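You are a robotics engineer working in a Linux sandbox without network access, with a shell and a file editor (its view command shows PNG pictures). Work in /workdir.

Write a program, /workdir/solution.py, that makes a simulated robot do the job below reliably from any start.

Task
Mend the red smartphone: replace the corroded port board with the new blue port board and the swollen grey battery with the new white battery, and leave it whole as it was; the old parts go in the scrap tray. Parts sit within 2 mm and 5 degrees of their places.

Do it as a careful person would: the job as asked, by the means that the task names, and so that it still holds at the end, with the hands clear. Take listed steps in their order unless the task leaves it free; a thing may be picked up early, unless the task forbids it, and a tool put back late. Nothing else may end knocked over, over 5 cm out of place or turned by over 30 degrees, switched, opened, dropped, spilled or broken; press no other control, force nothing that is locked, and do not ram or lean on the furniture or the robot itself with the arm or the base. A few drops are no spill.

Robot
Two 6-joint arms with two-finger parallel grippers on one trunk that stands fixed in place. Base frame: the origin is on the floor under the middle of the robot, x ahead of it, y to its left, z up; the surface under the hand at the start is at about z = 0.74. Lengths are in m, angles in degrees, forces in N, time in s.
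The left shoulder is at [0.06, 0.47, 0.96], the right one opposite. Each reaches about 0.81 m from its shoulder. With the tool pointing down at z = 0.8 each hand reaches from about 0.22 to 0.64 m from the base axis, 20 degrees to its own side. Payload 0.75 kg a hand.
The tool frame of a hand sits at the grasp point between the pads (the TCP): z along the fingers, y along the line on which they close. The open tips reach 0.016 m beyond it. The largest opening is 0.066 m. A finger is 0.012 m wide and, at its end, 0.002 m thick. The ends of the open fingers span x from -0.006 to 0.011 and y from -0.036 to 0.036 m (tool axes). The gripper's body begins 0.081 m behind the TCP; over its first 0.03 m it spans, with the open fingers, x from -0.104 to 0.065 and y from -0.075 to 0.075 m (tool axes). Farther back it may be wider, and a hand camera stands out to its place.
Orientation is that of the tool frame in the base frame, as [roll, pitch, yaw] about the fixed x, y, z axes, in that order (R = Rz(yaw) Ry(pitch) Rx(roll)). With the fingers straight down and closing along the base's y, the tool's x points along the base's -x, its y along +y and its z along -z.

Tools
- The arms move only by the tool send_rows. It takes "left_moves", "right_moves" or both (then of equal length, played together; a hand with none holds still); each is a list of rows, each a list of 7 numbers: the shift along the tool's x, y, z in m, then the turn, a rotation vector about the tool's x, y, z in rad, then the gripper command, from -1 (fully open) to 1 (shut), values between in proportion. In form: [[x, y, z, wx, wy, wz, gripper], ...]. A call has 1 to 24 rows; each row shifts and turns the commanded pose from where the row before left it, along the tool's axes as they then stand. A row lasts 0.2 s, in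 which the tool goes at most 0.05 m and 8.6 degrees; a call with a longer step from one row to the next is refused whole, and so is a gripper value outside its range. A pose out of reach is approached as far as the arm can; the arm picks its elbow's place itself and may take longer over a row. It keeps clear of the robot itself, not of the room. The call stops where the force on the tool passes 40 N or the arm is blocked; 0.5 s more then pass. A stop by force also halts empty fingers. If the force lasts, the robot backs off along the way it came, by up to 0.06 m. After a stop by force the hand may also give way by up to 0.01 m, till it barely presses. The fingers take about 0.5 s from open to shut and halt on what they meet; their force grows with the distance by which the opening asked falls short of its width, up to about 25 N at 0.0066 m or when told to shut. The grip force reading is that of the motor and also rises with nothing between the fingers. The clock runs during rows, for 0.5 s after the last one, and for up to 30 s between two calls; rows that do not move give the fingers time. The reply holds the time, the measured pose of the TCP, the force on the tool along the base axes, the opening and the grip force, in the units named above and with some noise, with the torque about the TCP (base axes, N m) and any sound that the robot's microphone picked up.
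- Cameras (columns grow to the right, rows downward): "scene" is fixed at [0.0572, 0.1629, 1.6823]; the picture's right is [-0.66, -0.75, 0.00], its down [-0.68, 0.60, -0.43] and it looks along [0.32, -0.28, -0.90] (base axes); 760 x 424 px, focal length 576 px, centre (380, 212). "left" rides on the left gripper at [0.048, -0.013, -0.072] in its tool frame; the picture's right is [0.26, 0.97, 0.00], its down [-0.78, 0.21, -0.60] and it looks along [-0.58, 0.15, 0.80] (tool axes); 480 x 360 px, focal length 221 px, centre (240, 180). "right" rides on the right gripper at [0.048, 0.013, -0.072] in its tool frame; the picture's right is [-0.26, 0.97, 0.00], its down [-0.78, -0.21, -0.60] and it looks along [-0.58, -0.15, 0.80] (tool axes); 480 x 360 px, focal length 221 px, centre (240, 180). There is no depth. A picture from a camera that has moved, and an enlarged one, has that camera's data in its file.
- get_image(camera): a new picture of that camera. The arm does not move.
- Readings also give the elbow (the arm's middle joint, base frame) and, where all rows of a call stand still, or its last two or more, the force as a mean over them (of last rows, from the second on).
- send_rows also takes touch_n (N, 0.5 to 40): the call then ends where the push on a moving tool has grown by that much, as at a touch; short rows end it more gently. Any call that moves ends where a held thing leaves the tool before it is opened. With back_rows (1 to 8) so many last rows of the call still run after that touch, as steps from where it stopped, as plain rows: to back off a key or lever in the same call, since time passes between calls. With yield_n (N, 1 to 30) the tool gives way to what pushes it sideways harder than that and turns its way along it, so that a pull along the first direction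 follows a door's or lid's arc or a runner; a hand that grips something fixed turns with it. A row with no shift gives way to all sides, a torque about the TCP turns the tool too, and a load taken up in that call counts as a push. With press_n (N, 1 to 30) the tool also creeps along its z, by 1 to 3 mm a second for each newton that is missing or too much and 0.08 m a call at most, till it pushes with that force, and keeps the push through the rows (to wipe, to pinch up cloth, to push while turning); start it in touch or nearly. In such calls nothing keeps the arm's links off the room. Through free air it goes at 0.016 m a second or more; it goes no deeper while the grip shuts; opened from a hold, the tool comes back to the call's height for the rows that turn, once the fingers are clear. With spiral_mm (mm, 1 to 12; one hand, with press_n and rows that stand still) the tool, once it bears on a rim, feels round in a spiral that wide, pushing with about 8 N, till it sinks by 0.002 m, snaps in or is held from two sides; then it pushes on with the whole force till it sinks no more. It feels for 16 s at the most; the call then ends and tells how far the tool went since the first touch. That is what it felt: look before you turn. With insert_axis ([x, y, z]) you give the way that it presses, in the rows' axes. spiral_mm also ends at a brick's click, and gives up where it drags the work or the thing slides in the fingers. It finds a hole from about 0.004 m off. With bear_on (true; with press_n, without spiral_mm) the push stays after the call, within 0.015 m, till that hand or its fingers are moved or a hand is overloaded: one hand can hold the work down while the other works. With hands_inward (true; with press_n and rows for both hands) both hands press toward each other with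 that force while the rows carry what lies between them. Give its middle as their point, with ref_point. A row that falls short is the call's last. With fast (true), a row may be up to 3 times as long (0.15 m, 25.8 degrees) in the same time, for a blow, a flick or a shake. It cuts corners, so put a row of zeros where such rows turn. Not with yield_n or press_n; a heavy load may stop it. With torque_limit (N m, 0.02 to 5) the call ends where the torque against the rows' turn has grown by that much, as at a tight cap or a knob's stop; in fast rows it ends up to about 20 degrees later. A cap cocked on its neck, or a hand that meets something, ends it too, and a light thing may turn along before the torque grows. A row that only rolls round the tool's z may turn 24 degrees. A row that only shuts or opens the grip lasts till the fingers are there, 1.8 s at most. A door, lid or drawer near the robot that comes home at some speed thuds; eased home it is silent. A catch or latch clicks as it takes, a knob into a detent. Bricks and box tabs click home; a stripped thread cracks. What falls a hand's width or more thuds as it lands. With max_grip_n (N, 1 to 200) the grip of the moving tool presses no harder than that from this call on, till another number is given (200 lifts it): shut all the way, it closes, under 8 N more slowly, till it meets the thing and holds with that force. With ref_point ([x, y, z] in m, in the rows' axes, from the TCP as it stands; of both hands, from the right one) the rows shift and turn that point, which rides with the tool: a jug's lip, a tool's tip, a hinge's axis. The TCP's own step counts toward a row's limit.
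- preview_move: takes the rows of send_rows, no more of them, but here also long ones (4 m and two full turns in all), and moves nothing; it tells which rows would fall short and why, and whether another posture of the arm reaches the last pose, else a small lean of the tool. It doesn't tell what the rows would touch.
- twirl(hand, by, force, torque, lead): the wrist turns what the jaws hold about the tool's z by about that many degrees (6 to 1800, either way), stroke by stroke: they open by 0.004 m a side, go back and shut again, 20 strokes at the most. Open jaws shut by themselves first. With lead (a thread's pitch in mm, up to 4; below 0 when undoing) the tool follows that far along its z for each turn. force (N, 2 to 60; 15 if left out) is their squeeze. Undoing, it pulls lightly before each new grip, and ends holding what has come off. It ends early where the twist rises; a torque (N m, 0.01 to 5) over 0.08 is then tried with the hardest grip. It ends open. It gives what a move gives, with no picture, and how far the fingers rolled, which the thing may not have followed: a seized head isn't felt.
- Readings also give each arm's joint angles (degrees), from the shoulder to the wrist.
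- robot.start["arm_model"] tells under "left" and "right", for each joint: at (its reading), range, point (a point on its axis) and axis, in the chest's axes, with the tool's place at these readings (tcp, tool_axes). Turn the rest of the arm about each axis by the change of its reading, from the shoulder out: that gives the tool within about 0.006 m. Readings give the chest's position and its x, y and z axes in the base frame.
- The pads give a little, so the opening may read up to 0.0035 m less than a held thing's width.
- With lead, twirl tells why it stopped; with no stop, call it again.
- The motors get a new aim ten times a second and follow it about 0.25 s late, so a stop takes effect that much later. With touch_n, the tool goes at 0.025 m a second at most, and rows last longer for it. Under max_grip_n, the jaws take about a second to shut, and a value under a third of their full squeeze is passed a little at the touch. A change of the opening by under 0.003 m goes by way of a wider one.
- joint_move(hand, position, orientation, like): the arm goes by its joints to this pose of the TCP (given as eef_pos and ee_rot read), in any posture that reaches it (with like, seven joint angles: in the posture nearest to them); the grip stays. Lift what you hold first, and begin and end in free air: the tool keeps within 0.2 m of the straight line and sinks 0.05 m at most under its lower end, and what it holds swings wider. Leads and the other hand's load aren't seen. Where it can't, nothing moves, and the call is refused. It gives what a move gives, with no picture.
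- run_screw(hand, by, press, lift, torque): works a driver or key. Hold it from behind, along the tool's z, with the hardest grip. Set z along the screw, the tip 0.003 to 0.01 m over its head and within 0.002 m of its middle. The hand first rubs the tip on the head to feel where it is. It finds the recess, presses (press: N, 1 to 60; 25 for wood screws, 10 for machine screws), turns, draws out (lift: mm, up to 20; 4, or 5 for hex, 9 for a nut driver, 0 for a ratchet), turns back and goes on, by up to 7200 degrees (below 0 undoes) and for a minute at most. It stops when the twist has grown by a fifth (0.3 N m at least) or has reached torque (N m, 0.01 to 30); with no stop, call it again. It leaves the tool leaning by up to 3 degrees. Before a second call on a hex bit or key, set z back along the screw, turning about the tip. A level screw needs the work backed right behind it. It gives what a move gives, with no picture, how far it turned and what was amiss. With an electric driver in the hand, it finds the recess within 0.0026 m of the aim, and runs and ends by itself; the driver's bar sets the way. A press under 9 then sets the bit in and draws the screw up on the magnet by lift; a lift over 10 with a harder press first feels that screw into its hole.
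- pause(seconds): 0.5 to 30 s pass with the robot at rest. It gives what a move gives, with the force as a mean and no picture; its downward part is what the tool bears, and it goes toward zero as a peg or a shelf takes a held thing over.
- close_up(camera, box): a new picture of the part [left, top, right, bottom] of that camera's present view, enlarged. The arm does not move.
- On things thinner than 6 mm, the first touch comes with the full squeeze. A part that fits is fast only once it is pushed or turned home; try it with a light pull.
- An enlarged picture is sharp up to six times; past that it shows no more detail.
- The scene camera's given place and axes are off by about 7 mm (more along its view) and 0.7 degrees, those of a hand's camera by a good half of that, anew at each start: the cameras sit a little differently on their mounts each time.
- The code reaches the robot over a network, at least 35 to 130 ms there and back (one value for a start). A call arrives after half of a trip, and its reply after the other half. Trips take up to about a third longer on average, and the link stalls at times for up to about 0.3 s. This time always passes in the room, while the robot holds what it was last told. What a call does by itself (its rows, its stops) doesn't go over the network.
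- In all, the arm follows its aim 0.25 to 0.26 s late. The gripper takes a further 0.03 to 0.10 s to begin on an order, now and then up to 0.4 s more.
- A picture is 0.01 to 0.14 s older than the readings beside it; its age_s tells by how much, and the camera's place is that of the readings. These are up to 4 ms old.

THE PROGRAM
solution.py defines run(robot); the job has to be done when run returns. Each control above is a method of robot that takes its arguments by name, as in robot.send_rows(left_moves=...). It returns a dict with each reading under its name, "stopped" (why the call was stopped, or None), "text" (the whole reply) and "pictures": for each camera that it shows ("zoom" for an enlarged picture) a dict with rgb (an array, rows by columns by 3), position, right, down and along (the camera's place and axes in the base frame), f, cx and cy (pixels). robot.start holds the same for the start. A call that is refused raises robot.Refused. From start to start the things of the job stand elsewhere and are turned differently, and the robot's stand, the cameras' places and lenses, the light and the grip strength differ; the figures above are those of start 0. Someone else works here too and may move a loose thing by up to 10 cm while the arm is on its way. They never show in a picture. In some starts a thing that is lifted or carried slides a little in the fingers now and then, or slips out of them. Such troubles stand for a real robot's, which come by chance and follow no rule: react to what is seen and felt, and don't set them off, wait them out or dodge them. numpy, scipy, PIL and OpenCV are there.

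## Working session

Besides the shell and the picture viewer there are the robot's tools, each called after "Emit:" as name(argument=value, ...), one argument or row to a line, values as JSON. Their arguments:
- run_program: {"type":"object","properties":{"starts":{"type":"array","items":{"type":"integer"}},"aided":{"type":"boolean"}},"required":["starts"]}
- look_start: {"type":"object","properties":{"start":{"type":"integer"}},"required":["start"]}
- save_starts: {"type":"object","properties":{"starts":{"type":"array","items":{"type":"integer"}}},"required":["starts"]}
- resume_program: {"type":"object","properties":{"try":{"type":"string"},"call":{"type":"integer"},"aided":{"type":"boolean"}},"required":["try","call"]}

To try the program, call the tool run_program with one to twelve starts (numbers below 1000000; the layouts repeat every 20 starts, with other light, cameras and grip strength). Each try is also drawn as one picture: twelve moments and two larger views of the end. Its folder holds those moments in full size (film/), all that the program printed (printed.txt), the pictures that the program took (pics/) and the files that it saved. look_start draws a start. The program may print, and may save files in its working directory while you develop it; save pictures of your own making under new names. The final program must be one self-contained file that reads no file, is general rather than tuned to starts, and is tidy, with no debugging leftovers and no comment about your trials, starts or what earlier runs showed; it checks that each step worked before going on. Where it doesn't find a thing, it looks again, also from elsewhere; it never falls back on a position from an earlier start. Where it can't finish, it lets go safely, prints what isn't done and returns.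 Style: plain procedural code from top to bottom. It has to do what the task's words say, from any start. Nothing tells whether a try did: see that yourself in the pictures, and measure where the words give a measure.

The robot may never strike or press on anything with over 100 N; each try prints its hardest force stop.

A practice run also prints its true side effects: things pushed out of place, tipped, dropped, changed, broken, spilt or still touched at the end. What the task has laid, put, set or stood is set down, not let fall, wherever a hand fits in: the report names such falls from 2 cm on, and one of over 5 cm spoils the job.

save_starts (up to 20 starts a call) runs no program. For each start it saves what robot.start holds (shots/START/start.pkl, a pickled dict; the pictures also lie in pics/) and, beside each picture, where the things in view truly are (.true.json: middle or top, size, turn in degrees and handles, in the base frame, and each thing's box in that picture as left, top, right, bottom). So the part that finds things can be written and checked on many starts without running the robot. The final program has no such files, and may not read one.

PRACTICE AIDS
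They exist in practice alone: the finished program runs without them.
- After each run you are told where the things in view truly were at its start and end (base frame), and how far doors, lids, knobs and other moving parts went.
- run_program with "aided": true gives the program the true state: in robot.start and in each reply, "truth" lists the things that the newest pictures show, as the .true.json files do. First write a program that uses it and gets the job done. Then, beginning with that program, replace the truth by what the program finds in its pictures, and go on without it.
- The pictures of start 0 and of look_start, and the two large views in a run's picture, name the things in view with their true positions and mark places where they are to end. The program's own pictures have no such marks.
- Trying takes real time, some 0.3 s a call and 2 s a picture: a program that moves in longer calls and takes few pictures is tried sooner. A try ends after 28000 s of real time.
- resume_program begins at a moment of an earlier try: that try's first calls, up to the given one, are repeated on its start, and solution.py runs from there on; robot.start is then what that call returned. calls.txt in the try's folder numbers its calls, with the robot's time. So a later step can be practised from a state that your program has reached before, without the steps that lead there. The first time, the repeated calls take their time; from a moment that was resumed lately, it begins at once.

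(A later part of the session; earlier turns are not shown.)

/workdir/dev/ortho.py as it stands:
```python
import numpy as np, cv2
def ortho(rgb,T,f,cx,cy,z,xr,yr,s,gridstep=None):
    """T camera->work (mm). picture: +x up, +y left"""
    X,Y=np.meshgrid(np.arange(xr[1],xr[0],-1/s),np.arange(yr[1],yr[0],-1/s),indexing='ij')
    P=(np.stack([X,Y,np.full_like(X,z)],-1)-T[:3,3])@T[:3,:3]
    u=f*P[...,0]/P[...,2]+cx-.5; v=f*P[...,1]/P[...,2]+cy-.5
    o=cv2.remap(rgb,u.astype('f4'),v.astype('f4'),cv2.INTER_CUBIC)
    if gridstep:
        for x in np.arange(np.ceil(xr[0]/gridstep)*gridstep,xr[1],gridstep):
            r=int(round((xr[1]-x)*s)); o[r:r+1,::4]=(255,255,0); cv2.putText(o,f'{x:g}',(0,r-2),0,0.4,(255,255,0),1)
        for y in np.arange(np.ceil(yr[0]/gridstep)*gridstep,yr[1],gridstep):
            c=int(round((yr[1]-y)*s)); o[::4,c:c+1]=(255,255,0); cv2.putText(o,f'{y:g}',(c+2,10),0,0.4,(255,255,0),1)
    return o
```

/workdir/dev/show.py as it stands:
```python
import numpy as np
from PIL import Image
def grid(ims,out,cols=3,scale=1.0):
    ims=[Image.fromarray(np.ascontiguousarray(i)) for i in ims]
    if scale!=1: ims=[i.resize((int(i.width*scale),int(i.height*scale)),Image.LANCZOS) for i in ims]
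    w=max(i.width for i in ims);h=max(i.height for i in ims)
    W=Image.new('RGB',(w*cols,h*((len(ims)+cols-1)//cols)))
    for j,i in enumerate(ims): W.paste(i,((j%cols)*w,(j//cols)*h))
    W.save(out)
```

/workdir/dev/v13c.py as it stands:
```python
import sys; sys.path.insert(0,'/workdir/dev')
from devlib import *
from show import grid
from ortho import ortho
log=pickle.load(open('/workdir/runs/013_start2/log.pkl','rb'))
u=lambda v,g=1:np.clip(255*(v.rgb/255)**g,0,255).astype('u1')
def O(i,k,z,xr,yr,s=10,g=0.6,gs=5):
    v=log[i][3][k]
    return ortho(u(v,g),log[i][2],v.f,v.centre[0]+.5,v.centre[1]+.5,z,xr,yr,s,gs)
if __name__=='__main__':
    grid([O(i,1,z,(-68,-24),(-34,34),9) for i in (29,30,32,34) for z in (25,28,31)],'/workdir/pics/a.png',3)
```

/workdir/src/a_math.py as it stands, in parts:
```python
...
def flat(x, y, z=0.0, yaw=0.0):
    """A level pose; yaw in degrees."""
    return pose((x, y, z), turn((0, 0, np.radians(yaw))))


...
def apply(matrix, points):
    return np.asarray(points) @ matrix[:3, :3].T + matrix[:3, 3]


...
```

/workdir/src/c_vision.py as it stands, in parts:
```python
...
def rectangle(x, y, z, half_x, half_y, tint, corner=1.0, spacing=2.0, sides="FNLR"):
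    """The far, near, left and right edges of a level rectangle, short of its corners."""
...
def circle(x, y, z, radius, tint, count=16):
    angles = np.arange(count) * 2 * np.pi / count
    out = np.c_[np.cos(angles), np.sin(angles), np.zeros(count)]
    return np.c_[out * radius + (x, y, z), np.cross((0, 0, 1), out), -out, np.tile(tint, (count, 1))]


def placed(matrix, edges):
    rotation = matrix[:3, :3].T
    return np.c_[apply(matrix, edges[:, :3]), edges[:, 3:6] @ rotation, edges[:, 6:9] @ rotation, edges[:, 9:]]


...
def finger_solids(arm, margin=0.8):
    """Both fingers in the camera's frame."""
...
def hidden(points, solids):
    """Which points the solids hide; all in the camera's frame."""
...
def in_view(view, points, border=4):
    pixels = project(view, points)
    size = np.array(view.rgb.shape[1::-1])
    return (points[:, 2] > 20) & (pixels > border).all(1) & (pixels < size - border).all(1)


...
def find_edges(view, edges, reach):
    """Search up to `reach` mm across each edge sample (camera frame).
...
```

View /workdir/pics/a.png

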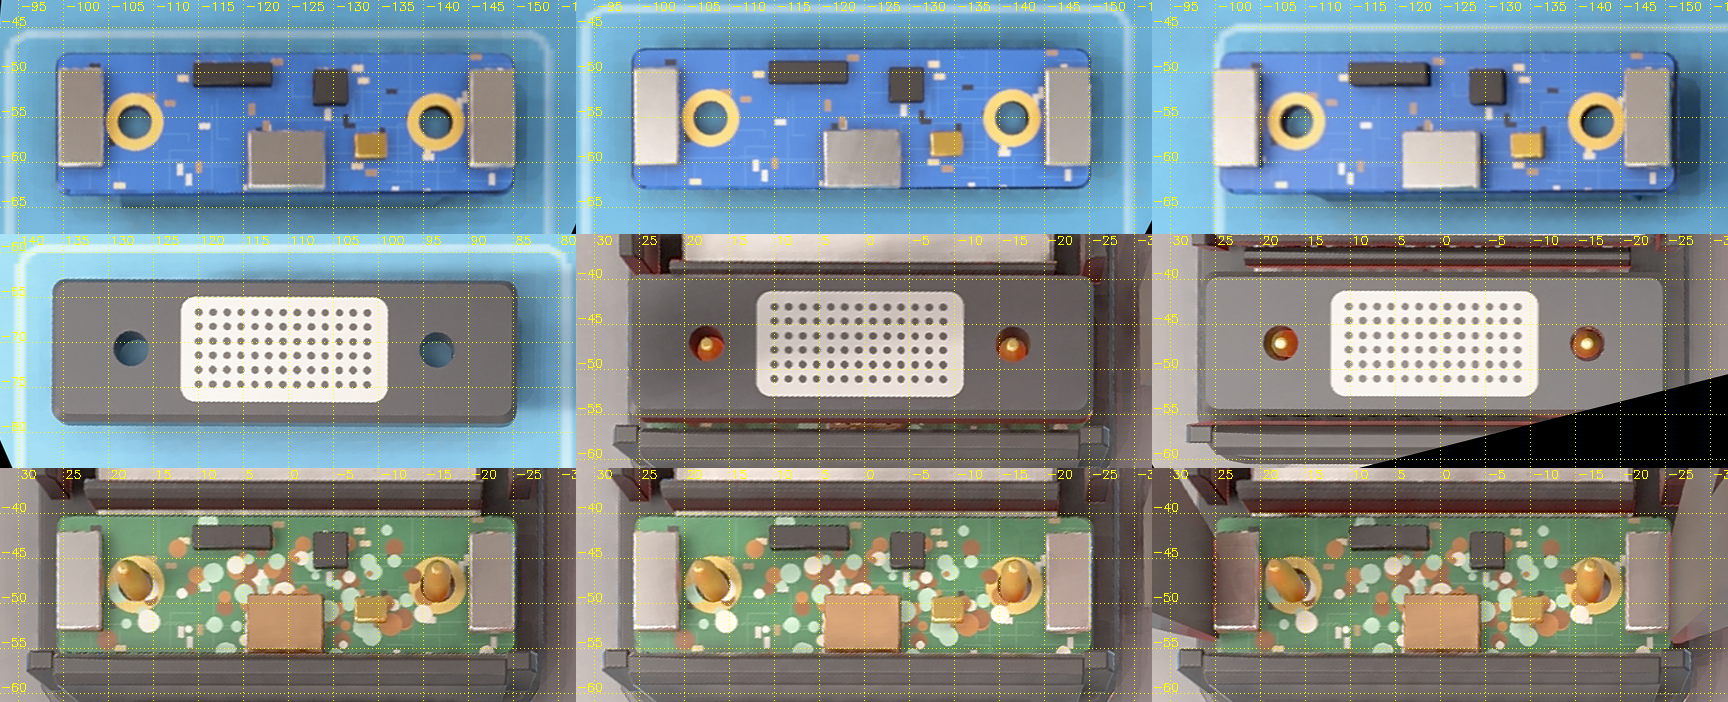

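View /workdir/pics/b.png

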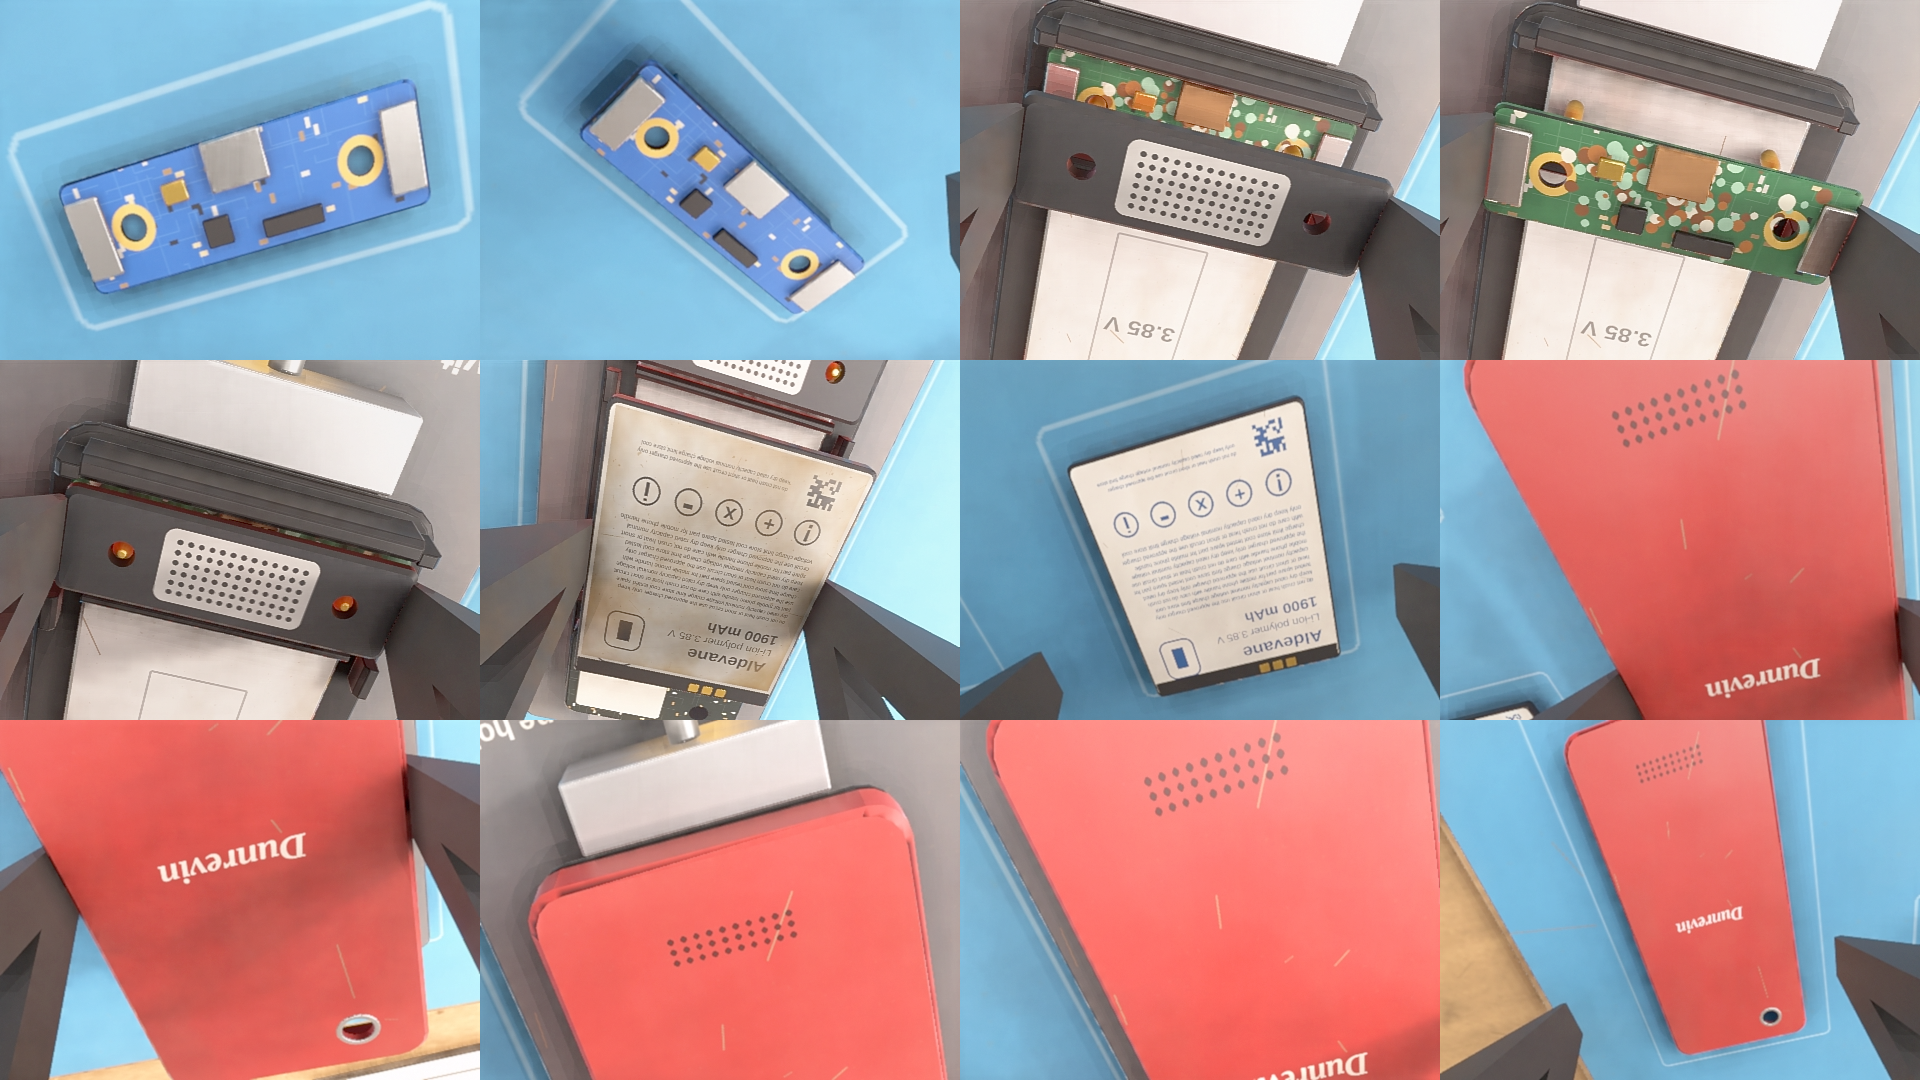

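```bash
cd /workdir; cat > dev/survey.py <<'EOF'
from v13c import *
from scipy.optimize import least_squares
def survey(name,build,p0,idx,free=None,log=log,frame=np.eye(4),sig=1.0,wide=False):
    p=np.array(p0,float);free=np.ones(len(p),bool) if free is None else np.array(free,bool)
    for reach in (1.5,0.8,0.5):
        obs=[]
        for i in idx:
            tag,a,T,vs=log[i];M=inv(T)@frame;E=placed(M,build(p))
            clear=~hidden(E[:,:3],finger_solids(a))
            for v in (vs if wide else vs[1:]):
                c=np.flatnonzero(clear&in_view(v,E[:,:3]))
                if len(c):
                    f,n=find_edges(v,E[c],reach);obs.append((i,M,c[f],n[f]))
        def res(z):
            q=p.copy();q[free]=z;E=build(q)
            return np.concatenate([(apply(M,E[c,:3])*n).sum(1) for i,M,c,n in obs]+[(z-np.array(p0)[free])*0.1/sig])
        r=least_squares(res,p[free],loss='cauchy',f_scale=0.15);p[free]=r.x
    sd=np.sqrt(np.diag(inv(r.jac.T@r.jac)))*0.15
    print(f'{name:12s}',p,'sd',sd,'n',len(r.fun),'med',round(np.median(abs(r.fun)),3))
    return p
def R(tint,n=8,sides='FNLR',corner=0.6,hx0=None):
    def b(p):
        E=rectangle(0,0,0,1,1,tint,0.2,1.6/n,sides);E[:,0]=E[:,0]*p[3]+p[0];E[:,1]=E[:,1]*p[4]+p[1];E[:,2]=p[2];return E
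    return b
def C(tint): return lambda p:circle(p[0],p[1],p[2],p[3],tint,24)
if __name__=='__main__':
    F=flat(-55,-125,7);I=[6,7,8,9]
    GOLD=(0.6,0.2,-0.8)
    for s in(1,-1):
        survey('ring',C(GOLD),[0,17*s,1.2,3.2],I,frame=F)
        survey('hole',C(-np.array(GOLD)),[0,17*s,1.2,2],I,frame=F)
        survey('can',R((0.7,0.2,-0.4)),[0,23.2*s,3,5.4,2.4],I,frame=F)
    survey('usb',R((0.7,0.2,-0.4)),[-4.5,0,3,3.1,4.2],I,frame=F)
    survey('conn',R((0,-0.2,-0.8)),[5.1,6,2.5,1.2,4.4],I,frame=F)
    survey('chip',R((0,-0.2,-0.8)),[3.6,-4.9,2,1.9,1.9],I,frame=F)
    survey('pcb',R((0,-1,0.3)),[0,0,1,7.8,26],I,frame=F)
    F=flat(55,-125,7);I=[10,11,12]
    survey('label',R(LIGHTER,16),[-2,0,5,27.8,24.3],I,frame=F)
    survey('bat',R(DARKER,16),[0,0,5,30.5,25],I,frame=F)
    survey('grille',R(LIGHTER),[-47.2,0.5,31,5.8,11.5],[13,14,15,18,19])
    survey('oldlabel',R(LIGHTER,16),[-7,0.5,30,27.8,24.3],[13,14])
    I=list(range(28,35))
    survey('floor1',R(LIGHTER,12,'LRN'),[-46.7,0.5,25,8.6,21.7],I)
    survey('floor2',R(LIGHTER,20,'LRF'),[-5,0.5,25,31,21.7],I)
    survey('divider',R(DARKER,20,'F'),[-37,0.5,28,0.7,21],I,[1,0,1,0,0])
    survey('dividerN',R(DARKER,20,'N'),[-37,0.5,25,0.7,21],I,[1,0,1,0,0])
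    survey('shield1',R(LIGHTER,12),[47,-9,31.5,8.4,13.3],I)
    survey('shield2',R(LIGHTER,12),[33.5,15.5,31.5,5.1,8.9],I)
    survey('jaw',R(LIGHTER,12,'FLR'),[-67.3,0.5,22,5,20],I,sig=5)
    survey('plate',R((0.7,0,-0.7),20),[0.5,0.5,8,88,45],I+[0,18,19,23],sig=5,wide=True)
EOF
cd dev; python3 survey.py
```

```text
ring         [ 0.21 17.15  1.34  3.22] sd [0.04 0.03 0.07 0.02] n 99 med 0.024
hole         [ 0.21 17.14  1.26  1.82] sd [0.04 0.03 0.07 0.02] n 100 med 0.03
can          [ 0.2  23.16  2.48  5.44  2.5 ] sd [0.04 0.03 0.07 0.02 0.02] n 133 med 0.026
ring         [  0.17 -16.75   1.4    3.21] sd [0.04 0.03 0.07 0.02] n 100 med 0.025
hole         [  0.18 -16.79   1.24   1.79] sd [0.04 0.03 0.07 0.02] n 100 med 0.024
can          [  0.19 -22.76   2.44   5.48   2.54] sd [0.04 0.03 0.07 0.02 0.02] n 129 med 0.029
usb          [-4.52  0.19  2.51  3.2   4.3 ] sd [0.03 0.02 0.06 0.02 0.02] n 131 med 0.028
conn         [5.18 6.15 2.04 1.38 4.46] sd [0.05 0.02 0.09 0.03 0.02] n 133 med 0.031
chip         [ 3.76 -4.81  2.    2.06  2.  ] sd [0.04 0.02 0.07 0.02 0.02] n 133 med 0.026
pcb          [ 0.33  0.38  0.47  8.17 25.9 ] sd [0.06 0.04 0.12 0.03 0.04] n 103 med 0.041
label        [-1.99  0.19  4.73 27.7  24.4 ] sd [0.03 0.02 0.05 0.02 0.02] n 197 med 0.025
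bat          [-0.09  0.14  4.2  30.38 25.16] sd [0.08 0.04 0.17 0.06 0.03] n 140 med 0.045
grille       [-47.12   0.65  30.78   5.87  11.56] sd [0.02 0.02 0.07 0.01 0.02] n 293 med 0.032
oldlabel     [-7.17  0.66 29.6  27.74 24.51] sd [0.2  0.07 0.5  0.14 0.12] n 203 med 0.019
floor1       [-46.94   0.42  24.44   8.2   22.04] sd [1.14 0.03 0.05 1.14 0.02] n 291 med 0.088
floor2       [-5.61  0.53 24.52 32.22 22.02] sd [1.74 0.01 0.03 1.74 0.01] n 679 med 0.079
divider      [-36.79   0.5   27.39   0.7   21.  ] sd [0.03 0.07] n 208 med 0.051
dividerN     [-37.53   0.5   24.97   0.7   21.  ] sd [0.04 0.09] n 210 med 0.052
shield1      [ 46.89 -10.12  31.57   8.5   13.4 ] sd [0.05 0.02 0.05 0.03 0.02] n 316 med 0.105
shield2      [33.49 14.84 31.49  5.16  8.98] sd [0.04 0.02 0.04 0.02 0.02] n 481 med 0.115
jaw          [-69.93   0.38  21.97   7.94  20.01] sd [6.49 0.03 0.05 6.49 0.03] n 180 med 0.072
plate        [-0.01  0.41  9.3  87.69 44.81] sd [0.03 0.01 0.04 0.03 0.02] n 942 med 0.118
```

```bash
cd /workdir; cat > dev/v13d.py <<'EOF'
from v13c import *
grid([O(0,1,32.6,(-68,-30),(-36,36),9,1),O(2,1,32.6,(-68,-30),(-36,36),9,1),O(3,1,32.6,(-68,-30),(-36,36),9,1)]+[O(i,3,32.6,(30,68),(-36,36),9,1) for i in (0,2,3)]+[O(i,2,32.6,(-20,18),(-36,36),9,1) for i in (0,2,3)],'/workdir/pics/a.png',3)
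EOF
cd dev; python3 v13d.py; cat > s2.py <<'EOF'
from survey import *
I=[0,1,2]
survey('ring',C((0,0.5,0.5)),[49,17.5,32.6,4.5],I)
survey('hole',C(DARKER),[49,17.5,32.6,3.2],I)
for s in 'FLR':
  for i in I: survey('side '+s,R(REDDER,20,s),[0,0,32,62,30] if s=='F' else [0,0,32,55,30],[i],[0,0,0,s=='F',s!='F'])
for s in 'FNLR':
  survey('laid '+s,R(REDDER,20,s),[1.5,-235,9,62,30] if s in'FN' else [1.5,-235,9,55,30],[5],[0,0,0,s in'FN',s in 'LR'])
EOF
python3 s2.py
```

```text
ring         [48.58 16.46 33.27  3.17] sd [0.51 0.07 0.5  0.05] n 53 med 0.118
hole         [48.18 16.31 34.9   2.86] sd [0.61 0.08 0.61 0.06] n 53 med 0.178
side F       [ 0.  0. 32. 62. 30.] sd [0.06] n 21 med 0.011
side F       [ 0.    0.   32.   61.51 30.  ] sd [0.05] n 21 med 0.013
side F       [ 0.   0.  32.  62.6 30. ] sd [0.06] n 21 med 0.027
side L       [ 0.    0.   32.   55.   29.98] sd [0.03] n 37 med 0.021
side L       [ 0.    0.   32.   55.   29.97] sd [0.03] n 34 med 0.025
side L       [ 0.    0.   32.   55.   30.83] sd [0.03] n 30 med 0.037
side R       [ 0.    0.   32.   55.   29.67] sd [0.04] n 32 med 0.073
side R       [ 0.    0.   32.   55.   29.48] sd [0.04] n 33 med 0.085
side R       [ 0.    0.   32.   55.   28.59] sd [0.05] n 32 med 0.089
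laid F       [   1.5  -235.      9.     62.01   30.  ] sd [0.05] n 21 med 0.044
laid N       [   1.5  -235.      9.     61.47   30.  ] sd [0.09] n 4 med 0.02
laid L       [   1.5  -235.      9.     55.     29.91] sd [0.05] n 21 med 0.077
laid R       [   1.5 -235.     9.    55.    29.6] sd [0.05] n 21 med 0.058
```

View /workdir/pics/a.png

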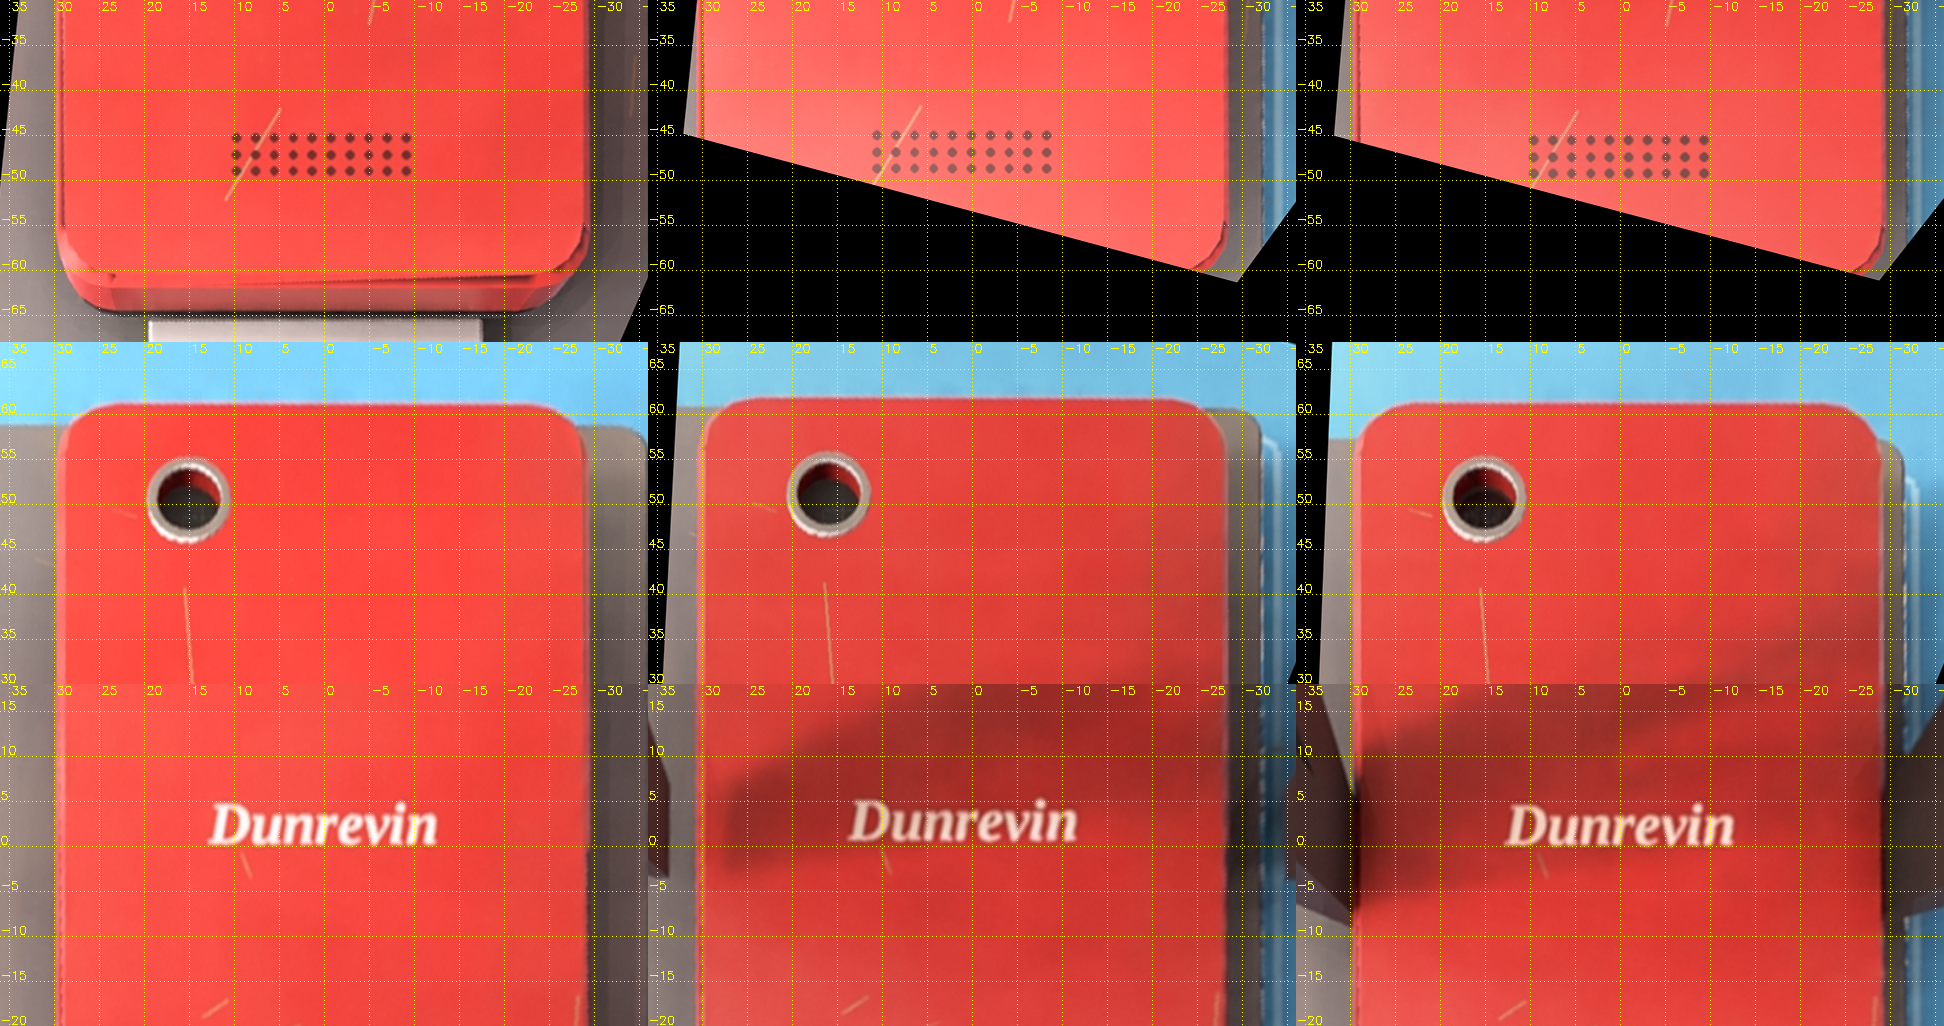

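```bash
cd /workdir; cat > dev/an7.py <<'EOF'
from v13c import *
import sys
lag=pickle.load(open('/workdir/runs/013_start2/lag.pkl','rb'))
arms={'right':log[0][1],'left':log[-1][1]}
for l in lag:
    a=arms[l['side']];a.trim=np.zeros(6)
    d=np.degrees(l['path'][-1]-l['q0']);m=np.degrees(l['q']-l['q0'])
    sag=led(a,l['q'])-l['q']
    lead=np.degrees(l['aim']-l['q']-sag)
    if np.abs(d).max()<4 :
        print(l['side'][0],len(l['path']),'want',d,'err',m-d,'lead',lead)
EOF
cd dev; python3 an7.py | head -70
```

```text
r 1 want [ 0.11  1.48  1.43 -0.05 -3.01 -0.09] err [-0.01 -0.12 -0.11 -0.11  0.09  0.13] lead [ 0.28  0.77  0.35 -0.01 -0.03 -0.38]
r 1 want [ 0.01  0.28  0.18  0.11 -0.28 -0.11] err [-0.03 -0.18  0.06  0.14 -0.03 -0.21] lead [ 0.07  0.85  0.2  -0.05  0.07 -0.06]
r 1 want [ 0.    0.15  0.   -0.06 -0.03  0.  ] err [-0.   -0.01 -0.1  -0.18 -0.01 -0.03] lead [0.   0.72 0.03 0.05 0.08 0.04]
r 1 want [0.   0.06 0.   0.18 0.11 0.  ] err [ 0.03 -0.12  0.15  0.15 -0.15  0.03] lead [-0.03  0.83 -0.22 -0.05  0.32 -0.02]
r 1 want [ 0.    0.04  0.   -0.24 -0.    0.21] err [-0.03  0.01 -0.22  0.02  0.5   0.05] lead [ 0.04  0.53  0.14 -0.15 -0.36  0.2 ]
r 1 want [ 0.    0.    0.19  0.07 -0.47  0.  ] err [ 0.02  0.09 -0.08 -0.05  0.03  0.2 ] lead [-0.02 -0.07  0.32  0.12 -0.01 -0.2 ]
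r 4 want [ 0.01  0.99  0.2  -0.02 -1.17 -0.25] err [-0.02  0.08  0.11 -0.1   0.05  0.08] lead [ 0.08  0.65  0.15  0.04 -0.04 -0.32]
r 1 want [ 0.   -0.14  0.    0.12 -0.16  0.  ] err [ 0.    0.17 -0.08 -0.07  0.12 -0.01] lead [-0.   -0.88 -0.01  0.17 -0.11 -0.  ]
r 1 want [ 0.   -0.2   0.    0.06 -0.05  0.  ] err [ 0.    0.13  0.04  0.04 -0.1  -0.04] lead [ 0.   -0.88 -0.13  0.07  0.1   0.02]
r 1 want [ 0.    0.   -0.16 -0.04  0.21  0.  ] err [-0.    0.02  0.09  0.07 -0.02 -0.01] lead [ 0.   -0.07 -0.5  -0.13  0.14 -0.01]
r 2 want [ 0.26 -1.5  -0.07 -1.41  3.98 -0.01] err [-0.03 -0.07  0.17  0.1  -0.16  0.  ] lead [ 0.31 -0.7  -0.6  -0.21  0.29 -0.2 ]
r 4 want [ 0.13  1.59  0.34 -0.29 -1.92  0.56] err [-0.06  0.04 -0.32  0.13  0.32 -0.38] lead [ 0.35  0.52  0.59 -0.35 -0.39  0.61]
l 1 want [-0.07  1.66  0.78 -0.17 -2.75 -0.54] err [ 0.06 -0.39  0.39  0.09  0.05 -0.02] lead [-0.29  1.17 -0.24 -0.23  0.04 -0.19]
l 1 want [-0.09  1.59  0.23 -0.05 -1.9  -0.01] err [ 0.11 -0.17  0.16  0.01  0.18 -0.03] lead [-0.35  1.01 -0.07 -0.16 -0.09  0.01]
l 1 want [ 0.    0.08  0.   -0.29 -0.33  0.21] err [-0.02  0.02  0.02 -0.19  0.03  0.31] lead [ 0.03  0.85 -0.28  0.03  0.02 -0.03]
l 1 want [ 0.    0.    0.    0.25 -0.08 -0.32] err [-0.01  0.01 -0.02 -0.1  -0.17  0.17] lead [ 0.02  0.15 -0.24  0.18  0.21 -0.42]
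l 1 want [ 0.    0.    0.    0.13  0.19 -0.2 ] err [ 0.02  0.03 -0.09  0.2   0.31 -0.19] lead [-0.01  0.13 -0.17 -0.1  -0.11 -0.11]
l 1 want [ 0.    0.    0.   -0.24 -0.2   0.19] err [-0.01  0.04 -0.18 -0.03  0.4   0.17] lead [ 0.02  0.12 -0.09 -0.11 -0.38  0.05]
l 1 want [ 0.    0.    0.09  0.05 -0.31  0.  ] err [ 0.03  0.02 -0.19 -0.14  0.34  0.06] lead [-0.02  0.14  0.25  0.2  -0.38 -0.11]
l 1 want [ 0.    0.    0.15  0.06 -0.3   0.  ] err [-0.04 -0.06 -0.03  0.04  0.05 -0.06] lead [ 0.04  0.21  0.12  0.05 -0.15  0.02]
l 1 want [ 0.    0.    0.14  0.05 -0.17  0.  ] err [ 0.04  0.04 -0.12 -0.17 -0.08  0.08] lead [-0.03  0.12  0.22  0.24 -0.03 -0.12]
l 1 want [ 0.    0.    0.    0.08  0.21 -0.18] err [-0.02  0.04 -0.09 -0.01  0.12  0.05] lead [ 0.02  0.12 -0.1   0.13 -0.09 -0.34]
l 4 want [-0.11  0.82  0.42  0.31 -1.29 -0.28] err [ 0.09  0.01 -0.02 -0.06 -0.14  0.06] lead [-0.35  0.86  0.15  0.18  0.02 -0.35]
l 1 want [ 0.    0.    0.   -0.17  0.16  0.  ] err [ 0.01  0.05 -0.07  0.15  0.09  0.01] lead [-0.02  0.11 -0.12 -0.22 -0.05 -0.08]
l 2 want [-0.09 -1.41 -0.56 -0.02  2.72 -0.02] err [-0.12  0.15  0.51  0.07 -0.54 -0.26] lead [-0.16 -0.71 -1.02 -0.11  0.56  0.11]
l 1 want [ 0.    0.    0.   -0.04  0.51  0.  ] err [ 0.01  0.02  0.02  0.1   0.04 -0.13] lead [-0.02 -0.01 -0.15 -0.15 -0.07  0.07]
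l 3 want [-0.06  0.72  0.63 -0.02 -1.93  0.2 ] err [ 0.08  0.13 -0.31 -0.1   0.24 -0.02] lead [-0.35  0.5   0.47  0.06 -0.4   0.2 ]
l 1 want [ 0.    1.58  0.23 -0.13 -1.84  0.41] err [ 0.02 -0.11  0.04 -0.02 -0.21 -0.29] lead [-0.02  0.85  0.1  -0.13  0.05  0.51]
l 1 want [ 0.    0.09  0.   -0.01  0.16  0.31] err [-0.01 -0.02 -0.05 -0.07 -0.25  0.01] lead [ 0.01  0.77 -0.13 -0.01  0.25  0.26]
l 1 want [0.   0.04 0.   0.1  0.3  0.  ] err [ 0.   -0.02 -0.02  0.05  0.1   0.04] lead [-0.01  0.6  -0.16  0.01 -0.05 -0.01]
l 3 want [-0.02  0.63  0.09 -0.06 -0.76 -0.09] err [ 0.02 -0.1   0.17 -0.08 -0.22  0.12] lead [-0.13  0.86 -0.04 -0.07  0.13 -0.33]
l 2 want [ 0.1  -1.22 -0.25 -0.41  2.5   0.04] err [ 0.1   0.14  0.21 -0.28 -0.14  0.24] lead [ 0.17 -0.75 -0.75  0.15  0.21 -0.09]
l 3 want [-0.16  1.08 -0.    0.11 -0.89 -0.05] err [ 0.17  0.1  -0.1  -0.02  0.31  0.06] lead [-0.43  0.55 -0.24  0.16 -0.32 -0.21]
l 1 want [-0.17  1.7  -0.12 -0.08 -1.28 -0.27] err [ 0.03  0.28 -0.62 -0.01  0.67  0.12] lead [-0.29  0.51 -0.05 -0.04 -0.57 -0.31]
l 4 want [-0.04  0.8   0.63  0.05 -1.74 -0.15] err [ 0.02  0.01 -0.34  0.1   0.36 -0.06] lead [-0.22  0.72  0.36  0.04 -0.32 -0.15]
l 1 want [ 0.    0.    0.31 -0.14 -0.34  0.  ] err [-0.    0.06 -0.38  0.15  0.12 -0.  ] lead [ 0.01 -0.02  0.46 -0.22 -0.13  0.04]
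l 1 want [ 0.    0.    0.33 -0.14  0.    0.  ] err [ 0.02 -0.01 -0.09 -0.    0.03  0.06] lead [-0.02  0.05  0.23 -0.1  -0.   -0.03]
l 2 want [ 0.03 -1.13 -0.13 -0.15  2.68  0.03] err [-0.07  0.04  0.16  0.08 -0.41 -0.01] lead [ 0.21 -0.69 -0.64 -0.18  0.48  0.15]
l 1 want [ 0.    0.    0.    0.4   0.08 -0.22] err [-0.    0.03 -0.04  0.15  0.08 -0.04] lead [ 0.01  0.02 -0.17 -0.01  0.1  -0.23]
l 3 want [ 0.07  1.03  0.02 -0.3  -1.    0.19] err [-0.08 -0.1  -0.02  0.33  0.36 -0.05] lead [ 0.35  0.76 -0.17 -0.42 -0.31  0.27]
```

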